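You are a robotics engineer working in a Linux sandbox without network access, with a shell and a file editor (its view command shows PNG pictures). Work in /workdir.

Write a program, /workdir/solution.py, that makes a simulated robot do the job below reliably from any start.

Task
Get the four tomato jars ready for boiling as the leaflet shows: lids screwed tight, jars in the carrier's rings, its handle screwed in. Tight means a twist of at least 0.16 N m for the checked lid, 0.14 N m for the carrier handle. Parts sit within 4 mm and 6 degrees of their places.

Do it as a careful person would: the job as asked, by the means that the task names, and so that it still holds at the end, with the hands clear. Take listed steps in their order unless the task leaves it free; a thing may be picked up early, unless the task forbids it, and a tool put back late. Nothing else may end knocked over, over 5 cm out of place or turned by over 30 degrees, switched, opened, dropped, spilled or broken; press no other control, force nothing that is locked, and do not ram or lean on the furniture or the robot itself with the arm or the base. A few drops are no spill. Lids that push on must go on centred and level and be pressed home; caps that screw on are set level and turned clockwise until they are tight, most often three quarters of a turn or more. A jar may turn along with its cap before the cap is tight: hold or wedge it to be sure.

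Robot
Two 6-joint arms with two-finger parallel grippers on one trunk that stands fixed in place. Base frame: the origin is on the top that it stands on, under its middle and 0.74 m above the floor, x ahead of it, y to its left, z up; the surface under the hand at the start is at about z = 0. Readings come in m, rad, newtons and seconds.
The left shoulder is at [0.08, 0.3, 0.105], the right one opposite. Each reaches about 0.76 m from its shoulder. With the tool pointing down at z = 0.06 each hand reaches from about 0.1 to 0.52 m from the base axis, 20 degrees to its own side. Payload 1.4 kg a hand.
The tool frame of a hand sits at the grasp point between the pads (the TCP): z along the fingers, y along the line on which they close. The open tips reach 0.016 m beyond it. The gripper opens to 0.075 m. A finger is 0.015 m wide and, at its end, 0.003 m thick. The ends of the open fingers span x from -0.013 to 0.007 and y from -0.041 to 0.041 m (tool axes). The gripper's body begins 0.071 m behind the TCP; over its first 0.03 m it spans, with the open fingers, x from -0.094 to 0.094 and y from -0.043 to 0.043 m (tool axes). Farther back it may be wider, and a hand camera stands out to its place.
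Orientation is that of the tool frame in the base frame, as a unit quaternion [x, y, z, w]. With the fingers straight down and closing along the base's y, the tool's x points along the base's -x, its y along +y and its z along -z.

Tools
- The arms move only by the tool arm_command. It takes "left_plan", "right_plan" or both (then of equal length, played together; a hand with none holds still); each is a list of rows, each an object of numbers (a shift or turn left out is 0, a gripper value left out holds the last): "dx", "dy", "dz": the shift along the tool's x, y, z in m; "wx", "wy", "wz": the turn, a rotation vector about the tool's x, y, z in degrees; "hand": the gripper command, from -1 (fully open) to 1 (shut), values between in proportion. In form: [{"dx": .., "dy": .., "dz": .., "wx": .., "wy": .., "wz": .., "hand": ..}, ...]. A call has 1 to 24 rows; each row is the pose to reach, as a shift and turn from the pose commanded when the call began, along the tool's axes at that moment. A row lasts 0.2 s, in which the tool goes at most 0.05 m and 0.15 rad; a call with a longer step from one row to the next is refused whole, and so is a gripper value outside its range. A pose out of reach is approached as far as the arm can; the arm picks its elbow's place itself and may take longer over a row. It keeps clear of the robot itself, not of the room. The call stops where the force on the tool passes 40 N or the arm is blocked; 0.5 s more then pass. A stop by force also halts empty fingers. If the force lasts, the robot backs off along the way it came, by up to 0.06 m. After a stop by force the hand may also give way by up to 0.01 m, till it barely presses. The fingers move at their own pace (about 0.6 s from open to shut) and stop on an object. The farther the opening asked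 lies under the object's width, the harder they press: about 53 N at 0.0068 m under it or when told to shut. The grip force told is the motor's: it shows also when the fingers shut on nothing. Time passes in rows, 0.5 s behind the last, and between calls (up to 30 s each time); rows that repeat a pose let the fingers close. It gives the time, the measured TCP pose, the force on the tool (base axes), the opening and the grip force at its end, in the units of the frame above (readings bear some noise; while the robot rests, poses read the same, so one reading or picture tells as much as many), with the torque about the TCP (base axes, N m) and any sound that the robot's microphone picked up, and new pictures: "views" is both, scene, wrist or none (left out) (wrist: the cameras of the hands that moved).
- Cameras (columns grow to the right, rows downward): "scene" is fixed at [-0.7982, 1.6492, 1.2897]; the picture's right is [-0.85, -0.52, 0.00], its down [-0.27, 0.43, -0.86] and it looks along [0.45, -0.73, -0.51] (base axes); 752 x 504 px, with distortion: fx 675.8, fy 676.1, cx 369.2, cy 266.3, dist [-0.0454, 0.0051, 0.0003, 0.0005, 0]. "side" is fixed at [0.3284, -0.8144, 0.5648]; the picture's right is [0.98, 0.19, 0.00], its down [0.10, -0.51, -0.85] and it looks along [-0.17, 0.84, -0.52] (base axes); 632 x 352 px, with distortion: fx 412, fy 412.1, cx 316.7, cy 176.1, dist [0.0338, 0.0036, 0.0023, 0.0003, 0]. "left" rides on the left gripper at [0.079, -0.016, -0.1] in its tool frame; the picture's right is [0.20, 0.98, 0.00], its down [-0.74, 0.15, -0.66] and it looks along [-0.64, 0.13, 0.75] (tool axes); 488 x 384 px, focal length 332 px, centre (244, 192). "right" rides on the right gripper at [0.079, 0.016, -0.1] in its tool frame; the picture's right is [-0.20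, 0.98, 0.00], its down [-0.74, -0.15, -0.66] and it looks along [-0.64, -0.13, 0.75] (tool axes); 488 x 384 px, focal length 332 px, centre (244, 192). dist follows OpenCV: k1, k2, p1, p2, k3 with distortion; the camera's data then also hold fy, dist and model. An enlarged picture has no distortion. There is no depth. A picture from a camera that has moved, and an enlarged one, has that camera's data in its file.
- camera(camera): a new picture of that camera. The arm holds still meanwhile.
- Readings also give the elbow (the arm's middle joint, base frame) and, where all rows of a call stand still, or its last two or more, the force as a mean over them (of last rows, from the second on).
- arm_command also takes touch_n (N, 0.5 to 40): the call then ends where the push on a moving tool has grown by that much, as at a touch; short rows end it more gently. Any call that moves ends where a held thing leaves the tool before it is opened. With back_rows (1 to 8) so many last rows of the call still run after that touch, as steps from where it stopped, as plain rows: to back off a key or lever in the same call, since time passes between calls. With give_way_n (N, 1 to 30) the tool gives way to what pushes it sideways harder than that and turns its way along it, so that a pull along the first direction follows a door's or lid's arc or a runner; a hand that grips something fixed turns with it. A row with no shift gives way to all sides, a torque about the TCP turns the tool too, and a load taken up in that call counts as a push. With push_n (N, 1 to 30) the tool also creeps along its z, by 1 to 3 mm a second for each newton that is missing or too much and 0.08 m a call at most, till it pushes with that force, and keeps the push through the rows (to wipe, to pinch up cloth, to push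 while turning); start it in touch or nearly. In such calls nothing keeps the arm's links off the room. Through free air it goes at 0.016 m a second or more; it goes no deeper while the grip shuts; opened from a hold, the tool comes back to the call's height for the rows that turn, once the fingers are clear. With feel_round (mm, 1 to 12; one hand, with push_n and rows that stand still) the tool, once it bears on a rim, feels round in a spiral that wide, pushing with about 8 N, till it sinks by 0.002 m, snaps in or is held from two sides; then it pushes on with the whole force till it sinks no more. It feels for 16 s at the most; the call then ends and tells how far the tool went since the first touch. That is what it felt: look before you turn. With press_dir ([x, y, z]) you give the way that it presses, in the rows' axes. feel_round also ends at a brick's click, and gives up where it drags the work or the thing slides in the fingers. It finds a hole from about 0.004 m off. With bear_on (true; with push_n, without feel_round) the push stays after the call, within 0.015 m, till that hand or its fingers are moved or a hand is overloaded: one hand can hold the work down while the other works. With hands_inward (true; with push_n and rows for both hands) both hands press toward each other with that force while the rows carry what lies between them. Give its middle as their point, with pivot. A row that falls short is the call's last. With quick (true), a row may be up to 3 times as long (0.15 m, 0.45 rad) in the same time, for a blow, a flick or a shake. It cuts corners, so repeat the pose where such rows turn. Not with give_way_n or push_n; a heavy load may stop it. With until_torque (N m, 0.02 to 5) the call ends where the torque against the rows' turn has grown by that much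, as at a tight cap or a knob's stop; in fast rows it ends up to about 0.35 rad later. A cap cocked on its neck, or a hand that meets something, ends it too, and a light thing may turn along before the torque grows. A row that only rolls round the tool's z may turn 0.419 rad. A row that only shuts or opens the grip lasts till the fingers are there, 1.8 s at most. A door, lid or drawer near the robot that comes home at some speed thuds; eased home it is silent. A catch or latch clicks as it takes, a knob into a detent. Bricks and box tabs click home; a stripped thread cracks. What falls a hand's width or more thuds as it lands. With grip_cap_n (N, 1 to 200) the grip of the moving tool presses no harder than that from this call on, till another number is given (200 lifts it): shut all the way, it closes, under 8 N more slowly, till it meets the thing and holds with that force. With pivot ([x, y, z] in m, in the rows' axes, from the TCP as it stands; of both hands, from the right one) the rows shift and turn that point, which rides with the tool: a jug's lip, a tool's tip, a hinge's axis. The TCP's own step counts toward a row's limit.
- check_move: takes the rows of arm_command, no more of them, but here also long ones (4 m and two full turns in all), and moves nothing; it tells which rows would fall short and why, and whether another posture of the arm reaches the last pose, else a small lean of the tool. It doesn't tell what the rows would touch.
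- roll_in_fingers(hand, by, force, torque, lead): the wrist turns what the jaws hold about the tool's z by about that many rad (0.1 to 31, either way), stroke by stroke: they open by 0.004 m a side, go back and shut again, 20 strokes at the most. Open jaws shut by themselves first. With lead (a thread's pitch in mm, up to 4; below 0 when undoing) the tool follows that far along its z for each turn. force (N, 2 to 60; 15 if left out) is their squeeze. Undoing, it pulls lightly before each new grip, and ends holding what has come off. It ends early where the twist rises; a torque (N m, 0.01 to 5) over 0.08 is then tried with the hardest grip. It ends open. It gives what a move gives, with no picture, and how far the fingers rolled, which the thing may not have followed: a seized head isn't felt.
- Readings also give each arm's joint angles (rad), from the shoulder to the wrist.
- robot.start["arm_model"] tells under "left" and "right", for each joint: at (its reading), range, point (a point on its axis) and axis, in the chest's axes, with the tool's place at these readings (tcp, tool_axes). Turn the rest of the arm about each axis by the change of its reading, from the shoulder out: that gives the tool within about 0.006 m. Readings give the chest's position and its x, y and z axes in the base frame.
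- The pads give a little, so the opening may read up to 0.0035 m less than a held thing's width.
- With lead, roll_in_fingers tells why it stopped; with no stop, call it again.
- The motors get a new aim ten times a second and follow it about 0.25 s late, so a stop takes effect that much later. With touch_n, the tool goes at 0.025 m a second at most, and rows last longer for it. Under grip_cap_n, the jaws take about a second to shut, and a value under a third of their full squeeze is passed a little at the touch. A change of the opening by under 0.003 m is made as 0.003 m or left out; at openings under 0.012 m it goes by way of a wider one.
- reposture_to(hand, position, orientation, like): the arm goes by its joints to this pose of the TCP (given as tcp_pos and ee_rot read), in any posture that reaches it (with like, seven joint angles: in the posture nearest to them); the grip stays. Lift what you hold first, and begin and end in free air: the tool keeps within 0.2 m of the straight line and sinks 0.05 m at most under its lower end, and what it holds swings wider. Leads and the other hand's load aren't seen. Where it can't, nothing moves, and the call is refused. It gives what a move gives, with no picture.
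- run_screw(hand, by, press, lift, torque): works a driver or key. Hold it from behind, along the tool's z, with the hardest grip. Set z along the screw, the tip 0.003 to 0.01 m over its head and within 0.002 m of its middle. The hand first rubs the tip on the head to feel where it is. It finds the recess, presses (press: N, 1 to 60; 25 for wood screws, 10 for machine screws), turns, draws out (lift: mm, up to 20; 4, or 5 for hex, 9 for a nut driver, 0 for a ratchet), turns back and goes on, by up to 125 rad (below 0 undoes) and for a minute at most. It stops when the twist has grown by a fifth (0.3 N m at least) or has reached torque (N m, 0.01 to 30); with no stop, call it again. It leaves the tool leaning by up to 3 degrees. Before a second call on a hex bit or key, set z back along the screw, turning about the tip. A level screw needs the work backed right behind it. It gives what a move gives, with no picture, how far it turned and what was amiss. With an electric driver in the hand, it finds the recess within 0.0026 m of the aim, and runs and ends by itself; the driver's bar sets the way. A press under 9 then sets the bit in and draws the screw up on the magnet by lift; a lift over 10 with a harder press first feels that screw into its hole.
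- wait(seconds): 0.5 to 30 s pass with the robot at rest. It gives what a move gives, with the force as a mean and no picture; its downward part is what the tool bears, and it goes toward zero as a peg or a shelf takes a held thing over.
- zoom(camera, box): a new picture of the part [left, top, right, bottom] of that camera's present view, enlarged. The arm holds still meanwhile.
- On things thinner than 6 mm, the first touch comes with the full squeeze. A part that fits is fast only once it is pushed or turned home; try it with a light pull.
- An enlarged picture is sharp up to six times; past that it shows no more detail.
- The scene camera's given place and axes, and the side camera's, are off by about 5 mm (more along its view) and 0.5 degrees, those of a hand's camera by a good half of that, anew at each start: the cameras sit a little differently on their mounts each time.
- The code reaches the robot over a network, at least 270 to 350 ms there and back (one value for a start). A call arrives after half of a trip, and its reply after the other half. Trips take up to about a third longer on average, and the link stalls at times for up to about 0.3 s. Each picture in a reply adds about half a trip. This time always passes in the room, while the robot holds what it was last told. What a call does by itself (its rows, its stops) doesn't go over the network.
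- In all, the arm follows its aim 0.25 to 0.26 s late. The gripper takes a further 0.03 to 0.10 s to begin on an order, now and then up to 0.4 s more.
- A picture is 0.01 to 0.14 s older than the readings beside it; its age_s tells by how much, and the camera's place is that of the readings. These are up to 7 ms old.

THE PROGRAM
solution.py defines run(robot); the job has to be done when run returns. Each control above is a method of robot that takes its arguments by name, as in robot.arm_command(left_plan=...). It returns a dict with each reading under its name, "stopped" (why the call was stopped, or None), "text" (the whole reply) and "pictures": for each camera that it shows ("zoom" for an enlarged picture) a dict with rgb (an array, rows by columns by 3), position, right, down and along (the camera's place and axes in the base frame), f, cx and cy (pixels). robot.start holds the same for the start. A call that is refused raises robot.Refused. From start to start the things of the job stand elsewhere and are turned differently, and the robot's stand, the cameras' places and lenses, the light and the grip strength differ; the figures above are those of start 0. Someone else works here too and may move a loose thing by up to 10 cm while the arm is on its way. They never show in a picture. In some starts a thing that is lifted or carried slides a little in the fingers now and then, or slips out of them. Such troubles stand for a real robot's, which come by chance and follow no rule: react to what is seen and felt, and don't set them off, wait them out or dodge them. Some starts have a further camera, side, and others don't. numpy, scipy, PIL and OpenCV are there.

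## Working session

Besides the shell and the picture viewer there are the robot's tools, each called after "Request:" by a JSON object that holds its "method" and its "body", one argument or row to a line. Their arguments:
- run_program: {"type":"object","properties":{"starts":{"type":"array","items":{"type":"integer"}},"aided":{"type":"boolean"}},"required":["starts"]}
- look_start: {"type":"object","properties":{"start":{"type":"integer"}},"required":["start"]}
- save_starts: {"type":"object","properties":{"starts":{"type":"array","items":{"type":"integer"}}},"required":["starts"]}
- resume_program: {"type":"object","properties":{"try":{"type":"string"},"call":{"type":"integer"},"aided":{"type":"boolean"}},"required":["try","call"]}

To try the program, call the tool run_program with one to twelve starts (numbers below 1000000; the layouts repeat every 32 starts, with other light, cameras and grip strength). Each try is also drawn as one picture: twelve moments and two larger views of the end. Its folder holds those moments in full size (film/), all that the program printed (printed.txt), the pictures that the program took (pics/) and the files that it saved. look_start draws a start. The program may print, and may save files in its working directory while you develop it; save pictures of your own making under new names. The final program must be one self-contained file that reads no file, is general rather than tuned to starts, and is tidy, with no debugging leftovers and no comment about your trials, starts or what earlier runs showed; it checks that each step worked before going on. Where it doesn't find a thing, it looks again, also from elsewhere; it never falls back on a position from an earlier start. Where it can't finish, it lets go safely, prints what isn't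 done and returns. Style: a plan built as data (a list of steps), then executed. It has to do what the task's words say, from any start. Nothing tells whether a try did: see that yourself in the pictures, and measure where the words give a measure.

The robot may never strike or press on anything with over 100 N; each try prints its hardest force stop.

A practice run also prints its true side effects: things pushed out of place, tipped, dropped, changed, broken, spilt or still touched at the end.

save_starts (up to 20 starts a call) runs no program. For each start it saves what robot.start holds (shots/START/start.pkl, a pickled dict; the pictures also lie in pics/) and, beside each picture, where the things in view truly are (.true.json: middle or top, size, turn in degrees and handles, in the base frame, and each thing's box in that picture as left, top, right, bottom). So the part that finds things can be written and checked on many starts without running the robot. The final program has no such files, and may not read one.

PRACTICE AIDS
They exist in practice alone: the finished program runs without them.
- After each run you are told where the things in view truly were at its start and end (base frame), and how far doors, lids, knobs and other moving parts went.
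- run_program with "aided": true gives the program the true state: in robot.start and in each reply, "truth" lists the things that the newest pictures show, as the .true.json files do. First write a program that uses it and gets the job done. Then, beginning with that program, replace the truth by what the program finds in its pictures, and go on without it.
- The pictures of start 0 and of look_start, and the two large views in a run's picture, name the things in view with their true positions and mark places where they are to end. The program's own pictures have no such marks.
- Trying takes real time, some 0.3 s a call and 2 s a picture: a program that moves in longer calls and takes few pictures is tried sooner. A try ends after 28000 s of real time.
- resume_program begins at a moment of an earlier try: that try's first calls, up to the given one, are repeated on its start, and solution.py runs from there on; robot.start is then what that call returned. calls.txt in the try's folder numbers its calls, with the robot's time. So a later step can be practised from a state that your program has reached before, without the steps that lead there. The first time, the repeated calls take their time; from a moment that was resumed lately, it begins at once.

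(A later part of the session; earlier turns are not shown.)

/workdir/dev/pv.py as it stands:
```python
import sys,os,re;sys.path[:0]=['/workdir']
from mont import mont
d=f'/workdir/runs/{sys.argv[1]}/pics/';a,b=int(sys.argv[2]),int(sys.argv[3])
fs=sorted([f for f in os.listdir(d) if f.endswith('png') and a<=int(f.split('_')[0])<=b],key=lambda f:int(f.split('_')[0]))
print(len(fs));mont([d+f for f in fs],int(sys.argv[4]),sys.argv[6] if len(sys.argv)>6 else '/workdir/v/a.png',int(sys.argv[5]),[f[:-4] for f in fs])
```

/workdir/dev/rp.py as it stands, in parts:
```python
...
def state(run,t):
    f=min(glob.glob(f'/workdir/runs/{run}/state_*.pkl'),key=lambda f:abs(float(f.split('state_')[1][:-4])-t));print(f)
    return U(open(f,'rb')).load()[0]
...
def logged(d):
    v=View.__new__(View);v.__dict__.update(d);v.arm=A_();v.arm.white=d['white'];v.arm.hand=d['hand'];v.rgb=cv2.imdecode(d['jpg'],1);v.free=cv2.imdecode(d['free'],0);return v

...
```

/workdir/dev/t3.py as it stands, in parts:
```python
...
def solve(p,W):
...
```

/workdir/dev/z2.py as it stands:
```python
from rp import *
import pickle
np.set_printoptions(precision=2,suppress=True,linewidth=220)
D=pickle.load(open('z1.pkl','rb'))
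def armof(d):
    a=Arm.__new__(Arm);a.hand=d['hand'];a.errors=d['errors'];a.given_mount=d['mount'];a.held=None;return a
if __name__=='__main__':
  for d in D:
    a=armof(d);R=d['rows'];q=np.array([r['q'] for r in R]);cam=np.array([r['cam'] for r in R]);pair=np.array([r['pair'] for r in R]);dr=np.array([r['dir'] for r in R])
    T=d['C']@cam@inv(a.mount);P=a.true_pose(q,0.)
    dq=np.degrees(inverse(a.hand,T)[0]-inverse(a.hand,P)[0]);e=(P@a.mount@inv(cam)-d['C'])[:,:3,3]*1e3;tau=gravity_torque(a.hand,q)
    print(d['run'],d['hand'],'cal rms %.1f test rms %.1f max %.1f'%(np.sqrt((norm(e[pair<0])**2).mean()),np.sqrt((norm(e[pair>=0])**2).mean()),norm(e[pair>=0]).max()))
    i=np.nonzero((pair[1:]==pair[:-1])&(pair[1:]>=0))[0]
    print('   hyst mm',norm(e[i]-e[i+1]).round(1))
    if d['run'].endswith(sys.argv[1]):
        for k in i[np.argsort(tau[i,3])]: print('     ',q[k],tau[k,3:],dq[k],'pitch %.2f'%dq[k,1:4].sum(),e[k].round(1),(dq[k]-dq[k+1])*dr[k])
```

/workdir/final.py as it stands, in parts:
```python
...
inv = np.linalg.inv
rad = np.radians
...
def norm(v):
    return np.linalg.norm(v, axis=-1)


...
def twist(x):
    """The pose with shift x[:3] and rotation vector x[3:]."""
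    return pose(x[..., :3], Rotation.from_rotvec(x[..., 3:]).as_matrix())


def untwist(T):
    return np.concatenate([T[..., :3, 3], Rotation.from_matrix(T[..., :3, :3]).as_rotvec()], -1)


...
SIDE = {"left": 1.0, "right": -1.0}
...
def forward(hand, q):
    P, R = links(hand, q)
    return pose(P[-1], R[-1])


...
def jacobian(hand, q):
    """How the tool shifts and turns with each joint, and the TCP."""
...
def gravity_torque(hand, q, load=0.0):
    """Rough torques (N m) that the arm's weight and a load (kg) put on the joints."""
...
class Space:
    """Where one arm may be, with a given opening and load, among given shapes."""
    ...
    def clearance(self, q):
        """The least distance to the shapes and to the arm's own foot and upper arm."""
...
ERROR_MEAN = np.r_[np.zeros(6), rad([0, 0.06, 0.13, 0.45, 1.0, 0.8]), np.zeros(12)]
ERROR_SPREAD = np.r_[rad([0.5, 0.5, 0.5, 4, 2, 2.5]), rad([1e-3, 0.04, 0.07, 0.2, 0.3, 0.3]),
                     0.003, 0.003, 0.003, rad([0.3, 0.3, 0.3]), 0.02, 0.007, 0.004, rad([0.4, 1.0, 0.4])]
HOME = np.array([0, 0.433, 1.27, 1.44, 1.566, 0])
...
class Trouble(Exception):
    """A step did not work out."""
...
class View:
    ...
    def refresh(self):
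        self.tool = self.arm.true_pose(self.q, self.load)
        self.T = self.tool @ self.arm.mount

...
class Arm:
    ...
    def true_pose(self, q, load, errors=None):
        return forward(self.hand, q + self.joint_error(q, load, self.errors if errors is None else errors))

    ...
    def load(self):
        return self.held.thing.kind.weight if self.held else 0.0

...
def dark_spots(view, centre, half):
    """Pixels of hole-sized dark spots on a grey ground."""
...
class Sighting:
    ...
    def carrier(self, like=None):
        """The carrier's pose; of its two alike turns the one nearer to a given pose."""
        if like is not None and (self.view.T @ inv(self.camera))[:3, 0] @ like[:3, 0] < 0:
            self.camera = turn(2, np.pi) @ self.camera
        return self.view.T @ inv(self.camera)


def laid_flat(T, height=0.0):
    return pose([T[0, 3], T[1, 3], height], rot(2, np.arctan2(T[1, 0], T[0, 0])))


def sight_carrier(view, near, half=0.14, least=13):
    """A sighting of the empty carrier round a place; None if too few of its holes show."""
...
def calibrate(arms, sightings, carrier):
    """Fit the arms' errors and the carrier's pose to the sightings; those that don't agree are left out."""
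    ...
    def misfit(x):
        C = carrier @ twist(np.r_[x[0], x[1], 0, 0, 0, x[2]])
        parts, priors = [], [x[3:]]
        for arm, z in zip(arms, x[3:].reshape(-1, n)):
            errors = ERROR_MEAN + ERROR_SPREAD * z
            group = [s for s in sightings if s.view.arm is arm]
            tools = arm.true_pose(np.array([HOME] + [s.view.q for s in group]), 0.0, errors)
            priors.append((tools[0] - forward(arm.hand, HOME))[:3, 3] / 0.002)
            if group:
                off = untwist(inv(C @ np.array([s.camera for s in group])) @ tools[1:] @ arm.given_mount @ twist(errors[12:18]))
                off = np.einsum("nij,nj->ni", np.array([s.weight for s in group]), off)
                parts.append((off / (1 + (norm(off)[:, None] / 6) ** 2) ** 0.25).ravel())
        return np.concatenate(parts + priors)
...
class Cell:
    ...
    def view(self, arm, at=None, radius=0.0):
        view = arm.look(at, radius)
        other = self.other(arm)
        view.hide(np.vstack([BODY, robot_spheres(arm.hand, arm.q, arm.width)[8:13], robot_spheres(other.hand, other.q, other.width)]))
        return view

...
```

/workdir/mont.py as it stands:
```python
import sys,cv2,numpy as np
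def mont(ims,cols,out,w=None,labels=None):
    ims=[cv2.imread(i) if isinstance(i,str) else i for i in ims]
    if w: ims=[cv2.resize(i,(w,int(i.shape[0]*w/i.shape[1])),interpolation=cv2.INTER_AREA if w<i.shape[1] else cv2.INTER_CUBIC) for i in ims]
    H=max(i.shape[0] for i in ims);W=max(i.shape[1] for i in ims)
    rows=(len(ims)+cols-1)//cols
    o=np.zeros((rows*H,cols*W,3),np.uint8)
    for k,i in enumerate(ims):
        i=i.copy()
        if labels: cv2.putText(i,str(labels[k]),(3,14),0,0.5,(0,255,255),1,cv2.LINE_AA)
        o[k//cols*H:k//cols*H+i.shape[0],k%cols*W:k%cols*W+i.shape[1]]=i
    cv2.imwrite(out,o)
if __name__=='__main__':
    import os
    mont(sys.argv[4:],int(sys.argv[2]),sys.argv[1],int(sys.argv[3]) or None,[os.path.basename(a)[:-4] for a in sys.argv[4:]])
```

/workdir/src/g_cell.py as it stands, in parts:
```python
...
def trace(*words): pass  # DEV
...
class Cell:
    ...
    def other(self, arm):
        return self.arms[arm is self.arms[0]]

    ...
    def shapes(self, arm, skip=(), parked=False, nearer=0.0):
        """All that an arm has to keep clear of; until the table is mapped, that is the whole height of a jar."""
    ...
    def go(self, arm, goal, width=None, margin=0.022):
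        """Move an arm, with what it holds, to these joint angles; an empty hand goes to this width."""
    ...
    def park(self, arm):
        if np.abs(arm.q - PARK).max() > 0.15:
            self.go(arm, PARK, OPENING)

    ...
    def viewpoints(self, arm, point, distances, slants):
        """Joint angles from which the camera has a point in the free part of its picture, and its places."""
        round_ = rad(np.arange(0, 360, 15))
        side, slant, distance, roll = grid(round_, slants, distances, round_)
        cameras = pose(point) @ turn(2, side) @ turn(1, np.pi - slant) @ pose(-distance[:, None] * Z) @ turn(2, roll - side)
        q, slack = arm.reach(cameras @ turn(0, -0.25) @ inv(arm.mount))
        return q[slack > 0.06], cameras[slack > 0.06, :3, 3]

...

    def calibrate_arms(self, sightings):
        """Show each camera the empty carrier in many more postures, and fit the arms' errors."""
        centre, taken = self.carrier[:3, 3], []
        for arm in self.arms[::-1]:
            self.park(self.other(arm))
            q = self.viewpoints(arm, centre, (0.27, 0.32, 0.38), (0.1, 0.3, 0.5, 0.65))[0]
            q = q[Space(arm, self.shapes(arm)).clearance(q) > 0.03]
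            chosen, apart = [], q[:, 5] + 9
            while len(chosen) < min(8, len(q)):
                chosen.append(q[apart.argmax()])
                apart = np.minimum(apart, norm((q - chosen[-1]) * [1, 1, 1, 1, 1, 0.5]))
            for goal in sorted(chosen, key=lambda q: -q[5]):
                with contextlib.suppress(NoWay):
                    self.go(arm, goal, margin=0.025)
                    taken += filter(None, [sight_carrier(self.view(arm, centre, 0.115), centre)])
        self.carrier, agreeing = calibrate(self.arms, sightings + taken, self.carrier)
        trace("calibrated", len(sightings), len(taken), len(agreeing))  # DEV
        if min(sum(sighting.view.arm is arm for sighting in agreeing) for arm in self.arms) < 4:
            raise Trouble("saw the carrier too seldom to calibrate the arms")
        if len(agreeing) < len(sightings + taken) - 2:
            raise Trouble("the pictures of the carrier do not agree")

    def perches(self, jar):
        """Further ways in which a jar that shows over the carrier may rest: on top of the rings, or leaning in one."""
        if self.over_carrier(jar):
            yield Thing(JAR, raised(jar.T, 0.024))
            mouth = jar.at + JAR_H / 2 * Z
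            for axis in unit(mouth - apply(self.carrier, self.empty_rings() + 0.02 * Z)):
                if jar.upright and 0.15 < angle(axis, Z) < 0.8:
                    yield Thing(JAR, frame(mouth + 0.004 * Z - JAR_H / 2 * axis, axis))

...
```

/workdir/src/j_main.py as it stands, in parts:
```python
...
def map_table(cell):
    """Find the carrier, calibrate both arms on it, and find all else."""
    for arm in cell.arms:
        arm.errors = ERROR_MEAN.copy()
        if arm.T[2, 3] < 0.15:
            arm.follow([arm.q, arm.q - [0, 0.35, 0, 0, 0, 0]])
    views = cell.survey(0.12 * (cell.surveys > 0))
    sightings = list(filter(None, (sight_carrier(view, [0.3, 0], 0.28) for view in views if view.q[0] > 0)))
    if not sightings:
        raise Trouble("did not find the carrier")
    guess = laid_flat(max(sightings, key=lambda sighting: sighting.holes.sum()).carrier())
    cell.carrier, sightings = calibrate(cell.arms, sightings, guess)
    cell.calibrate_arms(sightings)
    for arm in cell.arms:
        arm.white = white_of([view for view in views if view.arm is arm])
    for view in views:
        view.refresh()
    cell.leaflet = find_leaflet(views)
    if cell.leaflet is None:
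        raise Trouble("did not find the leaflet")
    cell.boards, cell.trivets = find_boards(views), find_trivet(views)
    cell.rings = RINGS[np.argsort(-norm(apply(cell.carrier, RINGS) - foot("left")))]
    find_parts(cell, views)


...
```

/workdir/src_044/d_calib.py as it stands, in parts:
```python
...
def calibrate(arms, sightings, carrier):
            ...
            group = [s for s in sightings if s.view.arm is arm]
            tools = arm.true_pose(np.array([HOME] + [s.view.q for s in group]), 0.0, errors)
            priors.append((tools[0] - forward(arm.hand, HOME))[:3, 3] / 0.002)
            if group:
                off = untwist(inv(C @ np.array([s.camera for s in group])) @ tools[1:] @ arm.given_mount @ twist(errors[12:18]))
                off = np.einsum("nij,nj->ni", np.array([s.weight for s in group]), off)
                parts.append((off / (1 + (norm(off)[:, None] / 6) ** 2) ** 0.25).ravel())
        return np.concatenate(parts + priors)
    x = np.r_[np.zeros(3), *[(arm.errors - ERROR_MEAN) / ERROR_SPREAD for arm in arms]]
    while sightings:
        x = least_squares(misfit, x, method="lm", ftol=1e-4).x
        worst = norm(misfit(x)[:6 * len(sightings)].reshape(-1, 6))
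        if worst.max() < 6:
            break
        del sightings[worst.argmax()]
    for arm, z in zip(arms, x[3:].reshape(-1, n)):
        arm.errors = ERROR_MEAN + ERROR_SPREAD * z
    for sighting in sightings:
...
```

```bash
cd /workdir/dev && cat > z3.py <<'E'
from z2 import *
def model(h,q,e,lim=.15,lam=1e-5,mode='max',raw=False):
    J,tcp=jacobian(h,q)
    drift=np.concatenate([e[18:21]+np.cross(e[21:24],tcp-[0.4,0.3*SIDE[h],0.13]),np.broadcast_to(e[21:24],tcp.shape)],-1)
    Jt=np.swapaxes(J,-1,-2);dq=(Jt@np.linalg.solve(J@Jt+lam*np.eye(6),drift[...,None]))[...,0]
    if raw: return dq
    m=np.abs(dq).max(-1,keepdims=True) if mode=='max' else norm(dq)[...,None]
    dq=np.clip(dq,-lim,lim) if mode=='clip' else dq*lim/np.maximum(m,lim)
    return forward(h,q+e[:6]+e[6:12]*gravity_torque(h,q)+dq)
def fit(d,use=None,x0=None,f=model,**k):
    h=d['hand'];R=d['rows'];q,cam,W,dr,pair=(np.array([r[n] for r in R]) for n in('q','cam','W','dir','pair'))
    q=q-dr*rad([.12,.03,.03,.02,.03,.03])
    use=np.ones(len(q),bool) if use is None else use(pair)
    def off(x):
        e=ERROR_MEAN+ERROR_SPREAD*x[3:];C=d['C']@twist(np.r_[x[0],x[1],0,0,0,x[2]]*.005);P=f(h,q,e,**k)@d['mount']@twist(e[12:18])
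        return untwist(inv(C@cam)@P),(P@inv(cam)-C)[:,:3,3]*1e3,(f(h,HOME[None],e,**k)[0]-forward(h,HOME))[:3,3]/.002
    def res(x):
        o,_,p=off(x);return np.r_[np.einsum('nij,nj->ni',W,o)[use].ravel(),p,x]
    r=least_squares(res,np.r_[0,0,0,(d['errors']-ERROR_MEAN)/ERROR_SPREAD] if x0 is None else x0,method='lm')
    return r,off(r.x)[1],q
if __name__=='__main__':
    for d in D:
        r,e,q=fit(d);E=ERROR_MEAN+ERROR_SPREAD*r.x[3:];m=np.abs(model(d['hand'],q,E,raw=True)).max(1)
        print(d['run'][9:],d['hand'][0],'%.0f'%r.cost,'max e %.1f'%norm(e).max(),'dq %.3f'%m.max(),r.x[3:].round(1))
    d=D[11]
    for mode,lims in(('max',(.1,.12,.13,.14,.15,.17,.2,.25,1)),('norm',(.15,.17,.2,.22,.25,.3)),('clip',(.12,.15,.2))):
        for lim in lims:
            r,e,q=fit(d,mode=mode,lim=lim);E=ERROR_MEAN+ERROR_SPREAD*r.x[3:]
            print(mode,lim,'%.0f'%r.cost,'max e %.1f'%norm(e).max(),'dq %.3f'%np.abs(model(d['hand'],q,E,raw=True)).max(),r.x[3:].round(1))
E
time python3 z3.py
```

```text
103 l 111 max e 1.8 dq 0.054 [ 0.1  0.6 -0.5  0.4  0.2 -1.2  0.   0.  -0.4  0.   0.   0.1  0.2 -0.4  0.2 -0.3  0.5  0.5  0.3 -0.5  1.  -0.3 -1.1  0.1]
103 r 148 max e 3.0 dq 0.344 [-1.6 -0.1  0.   2.5 -1.1 -0.6  0.   0.1  0.3  0.6 -0.6 -0.3 -1.1  1.3 -0.3 -0.2  0.1  0.4  2.1 -0.1 -0.8 -0.7 -0.8  1.6]
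110 l 63 max e 1.7 dq 0.147 [-0.8  0.3 -0.7  1.  -1.2  0.7 -0.  -0.  -0.  -0.  -0.2  0.3 -0.8 -0.5  0.1  0.1  0.6  0.6  0.8  0.8  0.1 -1.4 -0.9  0.4]
110 r 56 max e 1.5 dq 0.041 [ 0.2  0.5 -0.7  0.5  0.5  0.6  0.   0.2 -0.2  0.  -0.1  0.4 -0.8 -0.6 -0.6 -0.1 -1.  -0.6  0.4  0.1  0.7  0.2 -1.   0.1]
121 l 66 max e 1.9 dq 0.050 [-0.   0.2  0.   0.3  0.2 -1.1  0.   0.   0.7  0.4  0.3 -0.   0.1  0.5  2.2 -1.  -0.3 -0.2  0.4 -0.5  1.2 -0.1 -1.2  0.2]
121 r 47 max e 2.2 dq 0.078 [-0.2 -0.2 -0.1 -0.7  0.   1.4  0.   0.3 -0.5 -0.8 -0.7  0.3 -0.7  0.  -0.9 -0.1 -0.1  0.3 -0.5 -0.3  1.2  0.  -0.7 -0. ]
128002 l 68 max e 2.3 dq 0.119 [ 0.4 -0.9 -0.6 -0.6  0.9 -1.6 -0.  -0.   0.1 -0.2 -0.4  0.3 -0.4 -0.7 -0.6 -0.5 -0.2  0.3 -0.5 -0.9  0.4 -0.3 -0.2  0. ]
128002 r 50 max e 1.4 dq 0.023 [ 0.7 -1.1 -0.7  0.2  0.9  1.1  0.   0.1 -0.3  0.1  0.4  0.1  0.1  0.6  0.6  0.2  0.1  0.2  0.2  0.1 -0.2  0.4 -0.2  0.5]
128008 l 72 max e 1.4 dq 0.042 [-0.7  1.1  0.6  0.5 -0.3  0.1  0.   0.1  0.5  0.4  0.2  0.2 -0.6 -0.4  0.4  1.  -1.  -0.7  0.5  0.   2.  -0.2 -1.7  0.5]
128008 r 111 max e 1.9 dq 0.021 [-0.4  0.4 -0.6  0.1 -0.6 -0.5  0.  -0.  -0.6 -0.6 -0.3  0.2 -0.1 -0.4 -2.  -0.2  0.4  0.3  0.1 -0.2  0.6  0.2 -0.9 -0.2]
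128031 l 65 max e 2.0 dq 0.017 [ 0.8  0.1 -0.6  0.   0.1 -0.7 -0.  -0.1 -0.3 -0.2 -0.3  0.1 -0.4 -0.5  1.   0.8 -0.3 -0.   0.   0.1  0.7 -0.3 -0.7 -0.7]
128031 r 69 max e 1.5 dq 0.129 [-0.5  0.4 -0.8 -1.1  0.1  0.6  0.   0.1 -0.8 -0.5 -0.4  0.2 -0.8  0.7 -0.9 -1.3  0.2  0.4 -0.9 -0.   1.6 -0.4 -1.1 -0.4]
96004 l 55 max e 1.3 dq 0.052 [ 0.5  0.6 -0.8  0.3  0.8 -0.3  0.  -0.4 -0.2  0.6 -0.2  0.   0.1 -1.2  0.  -0.2  0.2  0.2  0.2 -0.5  0.8 -0.  -0.9 -0.3]
96004 r 90 max e 1.8 dq 0.059 [-0.5  0.  -0.5 -0.3 -0.8  0.2  0.   0.1 -0.7 -0.7 -0.8  0.4 -0.3  0.1  0.9  1.  -0.4 -0.2 -0.2 -0.5  0.8 -0.  -0.8 -0.2]
96031 l 64 max e 1.8 dq 0.020 [-0.1  0.2 -0.6  0.   0.1 -0.7  0.   0.  -0.4  0.2  0.2  0.2 -0.4 -0.7  2.  -1.2 -0.3 -0.   0.  -0.3  0.8 -0.3 -0.8  0.2]
96031 r 82 max e 2.1 dq 0.138 [ 0.2  0.4 -0.8 -1.1  0.1  0.5  0.   0.3 -0.6 -0.5 -0.4  0.3 -0.5  0.9 -0.6  0.9  0.1  0.2 -0.9 -0.2  1.5 -0.2 -1.1  0.2]
max 0.1 72 max e 1.5 dq 0.103 [-0.5  0.5 -0.7 -1.1  0.2  0.6  0.   0.1 -0.8 -0.6 -0.1  0.2 -0.8  0.6 -0.8 -1.3  0.1  0.4 -0.7  0.1  1.7 -0.2 -1.1 -0.3]
max 0.12 70 max e 1.5 dq 0.120 [-0.5  0.4 -0.8 -1.1  0.1  0.6  0.   0.1 -0.8 -0.5 -0.3  0.2 -0.8  0.7 -0.8 -1.3  0.2  0.4 -0.9  0.   1.6 -0.4 -1.1 -0.4]
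max 0.13 69 max e 1.5 dq 0.132 [-0.6  0.5 -0.7 -1.1  0.1  0.6  0.  -0.  -0.8 -0.4 -0.4  0.2 -0.8  0.6 -0.8 -1.3  0.1  0.4 -1.   0.1  1.7 -0.4 -1.  -0.4]
max 0.14 70 max e 1.6 dq 0.142 [-0.6  0.5 -0.7 -1.1  0.1  0.6  0.  -0.1 -0.8 -0.4 -0.5  0.3 -0.8  0.7 -0.8 -1.3  0.1  0.4 -1.   0.1  1.7 -0.5 -1.  -0.4]
max 0.15 69 max e 1.5 dq 0.129 [-0.5  0.4 -0.8 -1.1  0.1  0.6  0.   0.1 -0.8 -0.5 -0.4  0.2 -0.8  0.7 -0.9 -1.3  0.2  0.4 -0.9 -0.   1.6 -0.4 -1.1 -0.4]
max 0.17 69 max e 1.5 dq 0.129 [-0.5  0.4 -0.8 -1.1  0.1  0.6  0.   0.1 -0.8 -0.5 -0.4  0.2 -0.8  0.7 -0.9 -1.3  0.2  0.4 -0.9 -0.   1.6 -0.4 -1.1 -0.4]
max 0.2 69 max e 1.5 dq 0.129 [-0.5  0.4 -0.8 -1.1  0.1  0.6  0.   0.1 -0.8 -0.5 -0.4  0.2 -0.8  0.7 -0.9 -1.3  0.2  0.4 -0.9 -0.   1.6 -0.4 -1.1 -0.4]
max 0.25 69 max e 1.5 dq 0.129 [-0.5  0.4 -0.8 -1.1  0.1  0.6  0.   0.1 -0.8 -0.5 -0.4  0.2 -0.8  0.7 -0.9 -1.3  0.2  0.4 -0.9 -0.   1.6 -0.4 -1.1 -0.4]
max 1 69 max e 1.5 dq 0.129 [-0.5  0.4 -0.8 -1.1  0.1  0.6  0.   0.1 -0.8 -0.5 -0.4  0.2 -0.8  0.7 -0.9 -1.3  0.2  0.4 -0.9 -0.   1.6 -0.4 -1.1 -0.4]
norm 0.15 73 max e 1.5 dq 0.102 [-0.3  0.4 -0.9 -1.1  0.2  0.6  0.   0.2 -0.9 -0.8 -0.4  0.2 -0.8  0.7 -0.9 -1.4  0.1  0.4 -0.7 -0.   1.4 -0.3 -1.  -0.6]
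norm 0.17 70 max e 1.5 dq 0.113 [-0.4  0.4 -0.9 -1.1  0.1  0.6  0.   0.2 -0.9 -0.7 -0.4  0.2 -0.8  0.7 -0.9 -1.4  0.1  0.4 -0.8 -0.   1.5 -0.3 -1.1 -0.5]
norm 0.2 68 max e 1.5 dq 0.131 [-0.6  0.5 -0.8 -1.1  0.1  0.6  0.   0.1 -0.8 -0.5 -0.5  0.2 -0.8  0.7 -0.9 -1.3  0.1  0.4 -0.9  0.   1.6 -0.4 -1.1 -0.3]
norm 0.22 69 max e 1.5 dq 0.142 [-0.7  0.5 -0.8 -1.1  0.1  0.6  0.   0.  -0.8 -0.4 -0.5  0.2 -0.8  0.7 -0.9 -1.3  0.2  0.4 -1.   0.1  1.7 -0.5 -1.1 -0.1]
norm 0.25 73 max e 1.7 dq 0.158 [-0.9  0.5 -0.7 -1.1  0.1  0.6  0.  -0.1 -0.8 -0.3 -0.6  0.3 -0.8  0.7 -0.9 -1.3  0.2  0.4 -1.1  0.2  1.8 -0.6 -1.   0.1]
norm 0.3 69 max e 1.5 dq 0.129 [-0.5  0.4 -0.8 -1.1  0.1  0.6  0.   0.1 -0.8 -0.5 -0.4  0.2 -0.8  0.7 -0.9 -1.3  0.2  0.4 -0.9 -0.   1.6 -0.4 -1.1 -0.4]
clip 0.12 78 max e 1.5 dq 0.121 [-2.1  0.8 -0.4 -1.2  0.1  0.7  0.   0.2 -0.9 -0.3  0.5  0.2 -0.8  0.6 -0.7 -1.3  0.2  0.4 -0.9  0.7  2.2 -0.1 -1.2  2.8]
clip 0.15 87 max e 1.5 dq 0.152 [-3.4  0.7 -0.6 -1.2  0.1  0.7  0.   0.  -0.8 -0.2  0.1  0.3 -0.8  0.6 -0.8 -1.3  0.1  0.4 -1.1  1.3  2.1 -0.4 -1.2  4. ]
clip 0.2 69 max e 1.5 dq 0.129 [-0.5  0.4 -0.8 -1.1  0.1  0.6  0.   0.1 -0.8 -0.5 -0.4  0.2 -0.8  0.7 -0.9 -1.3  0.2  0.4 -0.9 -0.   1.6 -0.4 -1.1 -0.4]
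real	0m9.427s
user	0m9.434s
sys	0m0.057s
```

```bash
cd /workdir/dev && grep calibrated ../runs/056*/notes.txt; cat > z4.py <<'E'
from z3 import *
for d in D:
    out=[]
    for x0 in (None,np.zeros(27)):
        r,e,q=fit(d,lambda p:p<0,x0);out.append('%.1f max e %.1f'%(r.cost,norm(e).max()))
        if d is D[11]: print(r.x[3:].round(1))
    print(d['run'],d['hand'],sum(r['pair']<0 for r in d['rows']),out)
d=D[11];a=armof(d);print(((d['errors']-ERROR_MEAN)/ERROR_SPREAD).round(1))
for r in d['rows']:
    if r['pair']<0:
        P=a.true_pose(r['q'],0.)@a.mount;print(r['k'],r['q'],r['holes'],'%.1f'%norm(r['W']@untwist(inv(d['C']@r['cam'])@P)),(P@inv(r['cam'])-d['C'])[:3,3]*1e3,np.abs(model('right',r['q'],d['errors'],raw=True)).max())
E
python3 z4.py
```

```text
../runs/056_start103/notes.txt: 157.3 c84 v38 calibrated 5 16 21
../runs/056_start110/notes.txt: 153.0 c84 v38 calibrated 5 16 21
../runs/056_start121/notes.txt: 159.1 c85 v38 calibrated 7 16 23
../runs/056_start128002/notes.txt: 159.9 c84 v38 calibrated 5 16 21
../runs/056_start128008/notes.txt: 152.2 c84 v38 calibrated 7 16 23
../runs/056_start128031/notes.txt: 160.9 c85 v38 calibrated 3 12 15
../runs/056_start96004/notes.txt: 163.1 c85 v38 calibrated 3 16 19
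../runs/056_start96031/notes.txt: 155.4 c85 v38 calibrated 6 16 22
056_start103 left 10 ['9.4 max e 2.2', '9.4 max e 2.2']
056_start103 right 13 ['73.4 max e 3.5', '73.4 max e 3.5']
056_start110 left 12 ['26.7 max e 1.8', '26.7 max e 1.7']
056_start110 right 10 ['11.8 max e 2.0', '11.8 max e 2.0']
056_start121 left 14 ['21.1 max e 1.6', '21.1 max e 1.6']
056_start121 right 10 ['16.7 max e 2.1', '16.7 max e 2.1']
056_start128002 left 12 ['31.1 max e 1.6', '31.1 max e 1.6']
056_start128002 right 10 ['16.7 max e 1.4', '16.7 max e 1.4']
056_start128008 left 13 ['19.0 max e 1.6', '19.0 max e 1.6']
056_start128008 right 10 ['18.7 max e 2.3', '18.7 max e 2.3']
056_start128031 left 11 ['17.7 max e 1.8', '17.7 max e 1.8']
[-0.7  0.5 -0.8 -1.1  0.2  0.6  0.  -0.5 -0.9 -0.1 -0.4  0.1 -0.8  0.8 -0.8 -1.1  0.2  0.4 -1.1  0.1  1.6 -0.4 -0.9 -0.4]
[-0.5  0.4 -0.8 -1.1  0.2  0.6  0.  -0.2 -0.9 -0.3 -0.1  0.1 -0.8  0.8 -0.9 -1.   0.2  0.4 -0.9  0.   1.4 -0.2 -1.  -0.4]
056_start128031 right 10 ['17.7 max e 1.8', '15.5 max e 1.9']
056_start96004 left 10 ['13.6 max e 1.9', '13.6 max e 1.9']
056_start96004 right 10 ['17.9 max e 2.0', '17.9 max e 2.0']
056_start96031 left 12 ['25.8 max e 2.0', '25.8 max e 2.0']
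056_start96031 right 11 ['14.9 max e 2.4', '14.9 max e 2.4']
[-1.1  0.4 -1.3 -1.1  0.2  0.6  0.  -0.1 -0.7  0.3 -0.2  0.  -0.8  0.9 -0.8 -0.7  0.   0.3 -1.6  0.5  1.5 -0.5 -0.9 -1.1]
18 [ 0.32 -0.32  1.67  1.43  1.1   1.72] 17 3.8 [-0.98  2.48  1.69] 0.12028373082662802
21 [ 0.94 -0.39  1.69  1.2   1.46  1.9 ] 21 3.5 [1.22 1.66 0.39] 0.1729193997878563
22 [0.6  0.23 1.2  1.35 1.26 2.  ] 28 1.9 [-0.57  0.45 -0.1 ] 0.12724426266351452
23 [ 0.53 -0.75  2.49  0.48  1.17  1.96] 20 4.4 [-0.51  1.02  1.21] 0.1437960354404948
24 [ 0.98 -0.22  1.82  0.96  1.65  1.68] 20 1.6 [-0.55  0.3   0.34] 0.12472665765879506
25 [ 0.06 -0.02  1.93  1.08  0.62  0.83] 20 1.2 [ 0.67  0.18 -0.11] 0.14375696504743546
26 [ 1.47  0.2   1.54  1.43  2.35 -0.65] 18 1.2 [-0.49 -0.22  0.31] 0.1522362646619583
27 [ 1.48 -0.42  2.32  0.74  2.43 -1.68] 19 14.4 [ 7.37 -0.24 -0.31] 0.21516273663795507
28 [ 0.87 -0.07  1.83  0.9   1.73 -1.88] 23 2.1 [-0.45 -0.38  0.68] 0.09965914866566411
29 [ 0.61  0.42  1.12  1.43  1.38 -1.89] 23 0.6 [ 0.19  0.09 -0.2 ] 0.15447355341675723
```

```bash
cd /workdir/dev && cat > z5.py <<'E'
from rp import *
import pickle
np.set_printoptions(precision=1,suppress=True,linewidth=220)
run='056_start128031';cell=state(run,1e4);V=pickle.load(open(f'../runs/{run}/views.pkl','rb'))[:38]
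for a in cell.arms: a.errors=ERROR_MEAN.copy()
views=[]
for e in V:
    v=logged(e);v.arm=[a for a in cell.arms if a.hand==e['hand']][0];v.refresh();views.append(v)
print([bool(sight_carrier(v,cell.carrier[:3,3])) for v in views[22:]])
s=list(filter(None,(sight_carrier(v,[0.3,0],0.28) for v in views[:22] if v.q[0]>0)))
for x in s: print(views.index(x.view),x.view.arm.hand,x.holes.sum(),untwist(inv(cell.carrier)@x.carrier(cell.carrier))*[1e3,1e3,1e3,57,57,57])
C,s=calibrate(cell.arms,s,laid_flat(max(s,key=lambda s:s.holes.sum()).carrier()));print(len(s),C[:3,3]*1e3)
for a in cell.arms: print((a.errors-ERROR_MEAN)/ERROR_SPREAD)
for v in views: v.refresh()
for v in views[22:]:
    x=sight_carrier(v,C[:3,3]);print(v.arm.hand,len(dark_spots(v,C[:3,3],.14)),x and untwist(inv(C)@x.carrier(C))*[1e3,1e3,1e3,57,57,57])
E
python3 z5.py
```

```text
/workdir/runs/056_start128031/state_160.9.pkl
[True, False, False, True, True, False, False, True, True, True, True, True, True, True, True, True]
6 left 20 [-0.6  3.4 -0.5  1.8  0.2  1.9]
7 left 26 [ 4.7  1.7 -2.9  1.8 -0.2  2.1]
10 left 14 [ 5.2  5.9 -5.   1.9  0.1  2. ]
3 [372.4  22.2   0. ]
[ 0.1 -0.3 -0.1  0.   0.  -0.7  0.  -0.3 -0.  -0.2 -0.1  0.  -0.1 -0.3  0.5  0.3 -0.2 -0.   0.1 -0.2  0.5 -0.5 -0.6 -0. ]
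[-0.  -0.3 -0.2  0.2 -0.   0.   0.  -0.2 -0.1 -0.  -0.   0.   0.   0.   0.   0.   0.   0.   0.2 -0.   0.4  0.   0.  -0. ]
right 28 [-21.2   9.3 -17.5   4.9   2.3   1.9]
right 23 None
right 19 None
right 22 [ 4.2  7.8 -8.6  5.  -0.2  1.6]
right 21 [-40.1 -20.1  -9.1   2.    6.3   1.4]
right 22 None
right 23 None
right 23 [-23.4  10.2 -13.5   4.8   2.8   2. ]
left 28 [-0.3  0.8 -0.1  0.2 -0.1 -0. ]
left 23 [-0.1  0.5 -2.   0.1 -0.2  0.1]
left 23 [-0.5 -2.2  1.6 -0.2  0.1 -0.1]
left 23 [ 1.  -0.6 -0.3  0.   0.   0.3]
left 21 [-2.1 -1.5  1.5  0.   0.2 -0.1]
left 23 [-1.8  0.5 -1.2  0.4 -0.1 -0.1]
left 25 [-0.6  0.5 -1.1  0.4 -0.3  0. ]
left 21 [-0.5 -1.1 -0.4  0.1  0.1  0.1]
```

```bash
cd /workdir && python3 - <<'E'
p='src/g_cell.py';s=open(p).read()
a=s[s.index('    def calibrate_arms('):s.index('    def perches(')]
b='''    def calibrate_arms(self, views):
        """Show each camera the empty carrier in many more postures than in these views, and fit the arms' errors.

        That is done twice, as the holes are made out in more of the pictures once the errors are roughly known."""
        centre, views = self.carrier[:3, 3], list(views)
        for arm in self.arms[::-1]:
            self.park(self.other(arm))
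            q = self.viewpoints(arm, centre, (0.27, 0.32, 0.38), (0.1, 0.3, 0.5, 0.65))[0]
            q = q[Space(arm, self.shapes(arm)).clearance(q) > 0.03]
            chosen, apart = [], q[:, 5] + 9
            while len(chosen) < min(8, len(q)):
                chosen.append(q[apart.argmax()])
                apart = np.minimum(apart, norm((q - chosen[-1]) * [1, 1, 1, 1, 1, 0.5]))
            for goal in sorted(chosen, key=lambda q: -q[5]):
                with contextlib.suppress(NoWay):
                    self.go(arm, goal, margin=0.025)
                    views.append(self.view(arm, centre, 0.115))
        for _ in range(2):
            sightings = list(filter(None, (sight_carrier(view, centre) for view in views)))
            self.carrier, agreeing = calibrate(self.arms, sightings, self.carrier)
            for view in views:
                view.refresh()
            trace("calibrated", len(views), len(sightings), len(agreeing))  # DEV
        if min(sum(sighting.view.arm is arm for sighting in agreeing) for arm in self.arms) < 6:
            raise Trouble("saw the carrier too seldom to calibrate the arms")
        if len(agreeing) < len(sightings) - 2:
            raise Trouble("the pictures of the carrier do not agree")

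'''
open(p,'w').write(s.replace(a,b))
p='src/j_main.py';s=open(p).read()
a='''    sightings = list(filter(None, (sight_carrier(view, [0.3, 0], 0.28) for view in views if view.q[0] > 0)))
'''
b='''    inward = [view for view in views if view.q[0] > 0]
    sightings = list(filter(None, (sight_carrier(view, [0.3, 0], 0.28) for view in inward)))
'''
assert a in s;s=s.replace(a,b)
a='''    cell.carrier, sightings = calibrate(cell.arms, sightings, guess)
    cell.calibrate_arms(sightings)
'''
b='''    cell.carrier = calibrate(cell.arms, sightings, guess)[0]
    cell.calibrate_arms(inward)
'''
assert a in s;s=s.replace(a,b)
open(p,'w').write(s)
p='src/d_calib.py';s=open(p).read()
a='''    x = np.r_[np.zeros(3), *[(arm.errors - ERROR_MEAN) / ERROR_SPREAD for arm in arms]]
'''
b='''    x = np.zeros(3 + n * len(arms))
'''
assert a in s;s=s.replace(a,b)
open(p,'w').write(s)
E
ls runs/*/views.pkl | wc -l; ls -d runs/*/views.pkl | cut -d/ -f2 | tr '\n' ' '
cat > dev/z6.py <<'E'
from rp import *
import pickle,io,contextlib
np.set_printoptions(precision=1,suppress=True,linewidth=220)
runs={}
for f in sorted(glob.glob('../runs/*/views.pkl')):
    run=f.split('/')[2]
    if os.path.exists(f'../runs/{run}/state_0.0.pkl') and run[:3]>='020': runs[run.split('start')[1]]=run
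for run in sorted(runs.values())[int(sys.argv[1])::2]:
  try:
    with contextlib.redirect_stdout(io.StringIO()): cell=state(run,1e4)
    V=pickle.load(open(f'../runs/{run}/views.pkl','rb'))[:38];old=[a.errors for a in cell.arms];C0=cell.carrier
    for a in cell.arms: a.errors=ERROR_MEAN.copy();a.held=None
    views=[]
    for e in V:
        v=logged(e);v.arm=[a for a in cell.arms if a.hand==e['hand']][0];v.refresh();views.append(v)
    inward=[v for v in views[:22] if v.q[0]>0];vs=inward+views[22:]
    s=list(filter(None,(sight_carrier(v,[0.3,0],0.28) for v in inward)));out=[[sum(x.view.arm is a for x in s) for a in cell.arms]]
    C=calibrate(cell.arms,s,laid_flat(max(s,key=lambda s:s.holes.sum()).carrier()))[0];c=C[:3,3]
    for _ in range(2):
        s=list(filter(None,(sight_carrier(v,c) for v in vs)));C,ag=calibrate(cell.arms,s,C)
        for v in vs: v.refresh()
        out.append((len(s),[sum(x.view.arm is a for x in ag) for a in cell.arms]))
    ch=[]
    for a,e in zip(cell.arms,old):
        q=cell.viewpoints(a,c+.09*Z,(.19,.24),(.15,.35,.55))[0]
        new=a.true_pose(q,0.)@a.mount;o=a.true_pose(q,0.,e)@a.given_mount@twist(e[12:18]);d=((o@inv(new))@np.r_[c+.09*Z,1])[:,:3]
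        ch.append(norm(d-np.median(d,0)).max()*1e3)
    print(run,out,'chi max %.1f'%max(norm(x.weight@untwist(inv(C@x.camera)@x.view.T)) for x in s),'change',np.array(ch),flush=True)
  except Exception as e: print(run,repr(e))
E
cd dev; export OMP_NUM_THREADS=1 OPENBLAS_NUM_THREADS=1; timeout 550 python3 z6.py 0 > z6a.txt & timeout 550 python3 z6.py 1 > z6b.txt; wait; sort z6a.txt z6b.txt
```

```text
135
007_start2 007_start29 007_start3 007_start7 008_start15 008_start22 009_start15 010_start15 011_start15 012_start15 013_start0 013_start16 013_start20 013_start24 013_start27 013_start29 013_start6 013_start8 014_start14 014_start15 014_start22 014_start8 015_start14 015_start15 015_start22 015_start8 016_start15 017_start15 018_start15 019_start15 020_start15 021_start15 022_start15 023_start15 023_start17 023_start20 023_start8 024_start11 024_start15 024_start17 024_start22 024_start26 024_start29 024_start3 024_start5 025_start22 025_start26 025_start29 025_start3 025_start5 025_start7 026_start16 026_start2 026_start29 026_start5 026_start6 026_start8 027_start1 027_start11 028_start1 029_start1 030_start1 032_start19 033_start19 034_start13 034_start16 034_start19 034_start2 034_start20 034_start24 034_start29 034_start3 034_start31 034_start4 034_start7 034_start8 035_start1 035_start11 035_start15 035_start17 035_start18 035_start22 035_start23 035_start24 035_start26 035_start3 035_start5 035_start8 037_start33 037_start34 037_start35 037_start39 037_start40 037_start45 037_start48 037_start51 037_start52 037_start56 037_start61 037_start63 038_start1 038_start11 038_start15 038_start17 038_start18 038_start22 038_start5 038_start8 039_start22 040_start18 041_start8 042_start5 046_start1040 046_start32031 046_start64006 051_start96004 051_start96031 053_start100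 053_start101 053_start107 053_start110 053_start114 053_start116 053_start120 053_start123 053_start96004 053_start96031 056_start103 056_start110 056_start121 056_start128002 056_start128008 056_start128031 056_start96004 056_start96031 026_start6 [[4, 4], (23, [12, 11]), (24, [12, 12])] chi max 3.1 change [0.  0.1]
034_start13 [[5, 1], (18, [13, 5]), (23, [13, 10])] chi max 2.4 change [0.  0.1]
034_start16 [[2, 2], (20, [10, 10]), (20, [10, 10])] chi max 2.3 change [0.  0.1]
034_start19 [[2, 5], (23, [10, 13]), (23, [10, 13])] chi max 2.8 change [0.  0.1]
034_start2 [[3, 2], (20, [10, 10]), (22, [12, 10])] chi max 3.4 change [0.1 0. ]
034_start20 [[2, 2], (20, [10, 10]), (20, [10, 10])] chi max 2.4 change [0.1 0.1]
034_start29 [[4, 2], (21, [11, 10]), (21, [11, 10])] chi max 3.0 change [0.1 0.1]
034_start31 [[4, 4], (22, [12, 10]), (24, [12, 12])] chi max 3.4 change [0.  0.1]
034_start4 [[3, 2], (20, [10, 10]), (20, [10, 10])] chi max 2.7 change [0.1 0. ]
034_start7 [[1, 4], (15, [9, 6]), (22, [9, 13])] chi max 2.4 change [0.  0.3]
035_start23 [[4, 4], (24, [12, 12]), (24, [12, 12])] chi max 2.3 change [0.1 0. ]
035_start24 [[3, 1], (20, [11, 9]), (20, [11, 9])] chi max 3.1 change [0.  0.1]
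035_start26 [[4, 2], (22, [12, 10]), (22, [12, 10])] chi max 2.9 change [0.1 0. ]
035_start3 [[5, 2], (23, [13, 10]), (23, [13, 10])] chi max 4.1 change [0.1 0. ]
037_start33 [[5, 2], (23, [13, 10]), (23, [13, 10])] chi max 3.3 change [0.1 0.1]
037_start34 [[3, 0], (18, [10, 8]), (20, [12, 8])] chi max 3.0 change [0.1 0.1]
037_start35 [[5, 2], (23, [13, 10]), (23, [13, 10])] chi max 3.7 change [0. 0.]
037_start39 [[1, 4], (18, [9, 9]), (22, [9, 13])] chi max 2.5 change [0.  0.1]
037_start40 [[3, 2], (19, [9, 10]), (20, [10, 10])] chi max 3.0 change [0.1 0.1]
037_start45 [[5, 1], (19, [13, 6]), (23, [13, 10])] chi max 2.5 change [0.2 0.2]
037_start48 [[2, 2], (20, [10, 10]), (20, [10, 10])] chi max 3.2 change [0.1 0.1]
037_start51 [[2, 4], (22, [10, 12]), (22, [10, 12])] chi max 3.0 change [0.1 0.1]
037_start52 [[2, 5], (23, [10, 13]), (23, [10, 13])] chi max 2.1 change [0.  0.1]
037_start56 [[3, 1], (20, [11, 9]), (20, [11, 9])] chi max 3.7 change [0.  0.1]
037_start61 [[2, 2], (20, [10, 10]), (19, [9, 10])] chi max 2.7 change [0.3 0.2]
037_start63 [[4, 3], (19, [12, 7]), (24, [12, 12])] chi max 2.5 change [0.2 0.1]
038_start1 [[2, 2], (20, [10, 10]), (20, [10, 10])] chi max 3.7 change [0.1 0.1]
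038_start11 [[5, 2], (23, [13, 10]), (23, [13, 10])] chi max 2.1 change [0. 0.]
038_start15 [[3, 1], (21, [11, 10]), (22, [12, 10])] chi max 3.4 change [0.1 0.1]
038_start17 [[2, 5], (23, [10, 13]), (23, [10, 13])] chi max 2.2 change [0.1 0.1]
038_start18 [[4, 1], (21, [12, 9]), (21, [12, 9])] chi max 4.0 change [0.1 0.2]
038_start22 [[4, 3], (23, [12, 11]), (23, [12, 11])] chi max 3.5 change [0.1 0. ]
038_start5 [[5, 2], (23, [13, 10]), (23, [13, 10])] chi max 3.0 change [0.1 0. ]
038_start8 [[2, 2], (20, [10, 10]), (20, [10, 10])] chi max 2.4 change [0. 0.]
046_start1040 [[2, 2], (20, [10, 10]), (20, [10, 10])] chi max 1.9 change [0.1 0.1]
046_start32031 [[4, 0], (17, [12, 5]), (22, [12, 10])] chi max 2.6 change [0.  0.8]
046_start64006 [[3, 3], (22, [11, 11]), (22, [11, 11])] chi max 4.9 change [0.1 0. ]
053_start100 [[5, 2], (23, [13, 10]), (23, [13, 10])] chi max 2.8 change [0. 0.]
053_start101 [[5, 2], (23, [13, 10]), (23, [13, 10])] chi max 3.4 change [0.1 0. ]
053_start107 [[5, 2], (22, [12, 10]), (22, [12, 10])] chi max 2.4 change [0.1 0. ]
053_start110 [[4, 2], (22, [12, 10]), (22, [12, 10])] chi max 2.6 change [0. 0.]
053_start114 [[4, 1], (21, [12, 9]), (21, [12, 9])] chi max 2.9 change [0.  0.1]
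053_start116 [[1, 5], (22, [9, 13]), (22, [9, 13])] chi max 3.0 change [0.  0.1]
053_start120 [[1, 1], (18, [9, 9]), (18, [9, 9])] chi max 2.6 change [0.  0.1]
053_start123 [[3, 1], (20, [11, 9]), (20, [11, 9])] chi max 2.5 change [0.1 0.1]
053_start96004 [[2, 1], (20, [10, 10]), (20, [10, 10])] chi max 2.8 change [0.2 0.2]
053_start96031 [[4, 2], (18, [12, 6]), (23, [12, 11])] chi max 2.2 change [0.  0.3]
```

```bash
cd /workdir/dev; sed -i "s/for run in sorted(runs.values())\[int(sys.argv\[1\])::2\]:/for run in [r for r in sorted(runs.values()) if r>sys.argv[2]][int(sys.argv[1])::2]:/" z6.py; export OMP_NUM_THREADS=1 OPENBLAS_NUM_THREADS=1; timeout 550 python3 z6.py 0 054 > z6a.txt & timeout 550 python3 z6.py 1 054 > z6b.txt; wait; sort z6a.txt z6b.txt
```

```text
(no output)
```

```bash
cd /workdir/dev; sed -i "s|if os.path.exists(f'../runs/{run}/state_0.0.pkl') and run\[:3\]>='020'|if (os.path.exists(f'../runs/{run}/state_0.0.pkl') or run[:3]=='056') and run[:3]>='020'|" z6.py; export OMP_NUM_THREADS=1 OPENBLAS_NUM_THREADS=1; timeout 550 python3 z6.py 0 054 > z6a.txt & timeout 550 python3 z6.py 1 054 > z6b.txt; wait; sort z6a.txt z6b.txt
```

```text
056_start103 [[2, 3], (19, [10, 9]), (23, [10, 13])] chi max 4.9 change [0.2 0.6]
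056_start110 [[4, 1], (22, [12, 10]), (21, [12, 9])] chi max 3.0 change [0.  0.1]
056_start121 [[5, 2], (21, [13, 8]), (23, [13, 10])] chi max 2.5 change [0.1 0.2]
056_start128002 [[3, 2], (19, [9, 10]), (22, [12, 10])] chi max 3.8 change [0.2 0.1]
056_start128008 [[5, 2], (22, [12, 10]), (22, [12, 10])] chi max 3.2 change [0.1 0. ]
056_start128031 [[3, 0], (16, [12, 4]), (21, [11, 10])] chi max 3.4 change [ 0.1 10.8]
056_start96004 [[2, 1], (18, [9, 9]), (20, [10, 10])] chi max 3.0 change [0.  0.2]
056_start96031 [[4, 2], (18, [12, 6]), (23, [12, 11])] chi max 3.2 change [0.  0.1]
```

```bash
cd /workdir; ls runs/054_start128008/pics | grep png | sort -n | awk -F_ '$1>700' | tr '\n' ' '; echo; ls runs/054_start128002/pics | grep png | sort -n | awk -F_ '$1>1000' | tr '\n' ' '
```

```text
708_right.png 710_right.png 721_right.png 725_zoom.png 728_zoom.png 731_zoom.png 733_zoom.png 760_zoom.png 762_zoom.png 792_zoom.png 794_zoom.png 796_zoom.png 798_zoom.png 800_zoom.png 802_zoom.png 804_zoom.png 806_zoom.png 808_zoom.png 810_zoom.png 812_right.png 814_right.png 816_zoom.png 825_right.png 828_zoom.png 837_zoom.png 842_zoom.png 847_zoom.png 852_zoom.png 857_right.png 859_zoom.png 861_zoom.png 864_left.png 866_left.png 869_left.png 871_left.png 873_left.png 875_left.png 877_left.png 879_left.png 881_left.png 883_left.png 885_left.png 889_right.png 891_right.png 894_right.png 896_right.png 898_right.png 900_right.png 902_right.png 904_right.png 906_right.png 908_right.png 910_right.png 913_left.png 916_left.png 918_left.png 920_left.png 1052_left.png 1054_left.png 
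1041_zoom.png 1043_zoom.png 1046_zoom.png 1048_zoom.png 1050_zoom.png 1052_zoom.png 1054_zoom.png 1057_zoom.png 1059_zoom.png 1061_zoom.png 1063_right.png 1065_right.png 1067_zoom.png 1070_right.png 1077_right.png 1088_right.png 1090_right.png 1092_right.png 1098_right.png 1100_zoom.png 1107_zoom.png 1111_zoom.png 1117_zoom.png 1122_zoom.png 1127_zoom.png 1135_zoom.png 1142_zoom.png 1149_zoom.png 1156_zoom.png 1163_zoom.png 1172_zoom.png 1177_zoom.png 1182_zoom.png 1189_zoom.png 1195_zoom.png 1202_zoom.png 1209_zoom.png 1216_zoom.png 1223_zoom.png 1230_zoom.png 1237_zoom.png 1244_zoom.png 1254_right.png 1269_left.png 1271_left.png 1274_left.png 1276_left.png 1278_left.png 1280_left.png 1282_left.png 1284_left.png 1286_left.png 1288_left.png 1290_left.png 1293_right.png 1295_right.png 1298_right.png 1300_right.png 1302_right.png 1304_right.png 1306_right.png 1308_right.png 1310_right.png 1312_right.png 1314_right.png 1317_zoom.png 1319_zoom.png 1322_zoom.png 1324_zoom.png 1326_zoom.png 1328_zoom.png 1330_zoom.png 1332_zoom.png 1334_zoom.png 1337_zoom.png 1339_right.png 1341_right.png 1343_right.png 1349_right.png 1353_zoom.png 1361_zoom.png 1366_zoom.png 1373_zoom.png 1379_right.png 1381_zoom.png 1385_left.png 1387_zoom.png 1524_left.png 1526_zoom.png 1528_zoom.png 
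```

```bash
cd /workdir; python3 dev/pv.py 054_start128008 825 861 5 380 /workdir/v/a.png; python3 dev/pv.py 054_start128002 1098 1254 7 280 /workdir/v/b.png
```

```text
9
25
```

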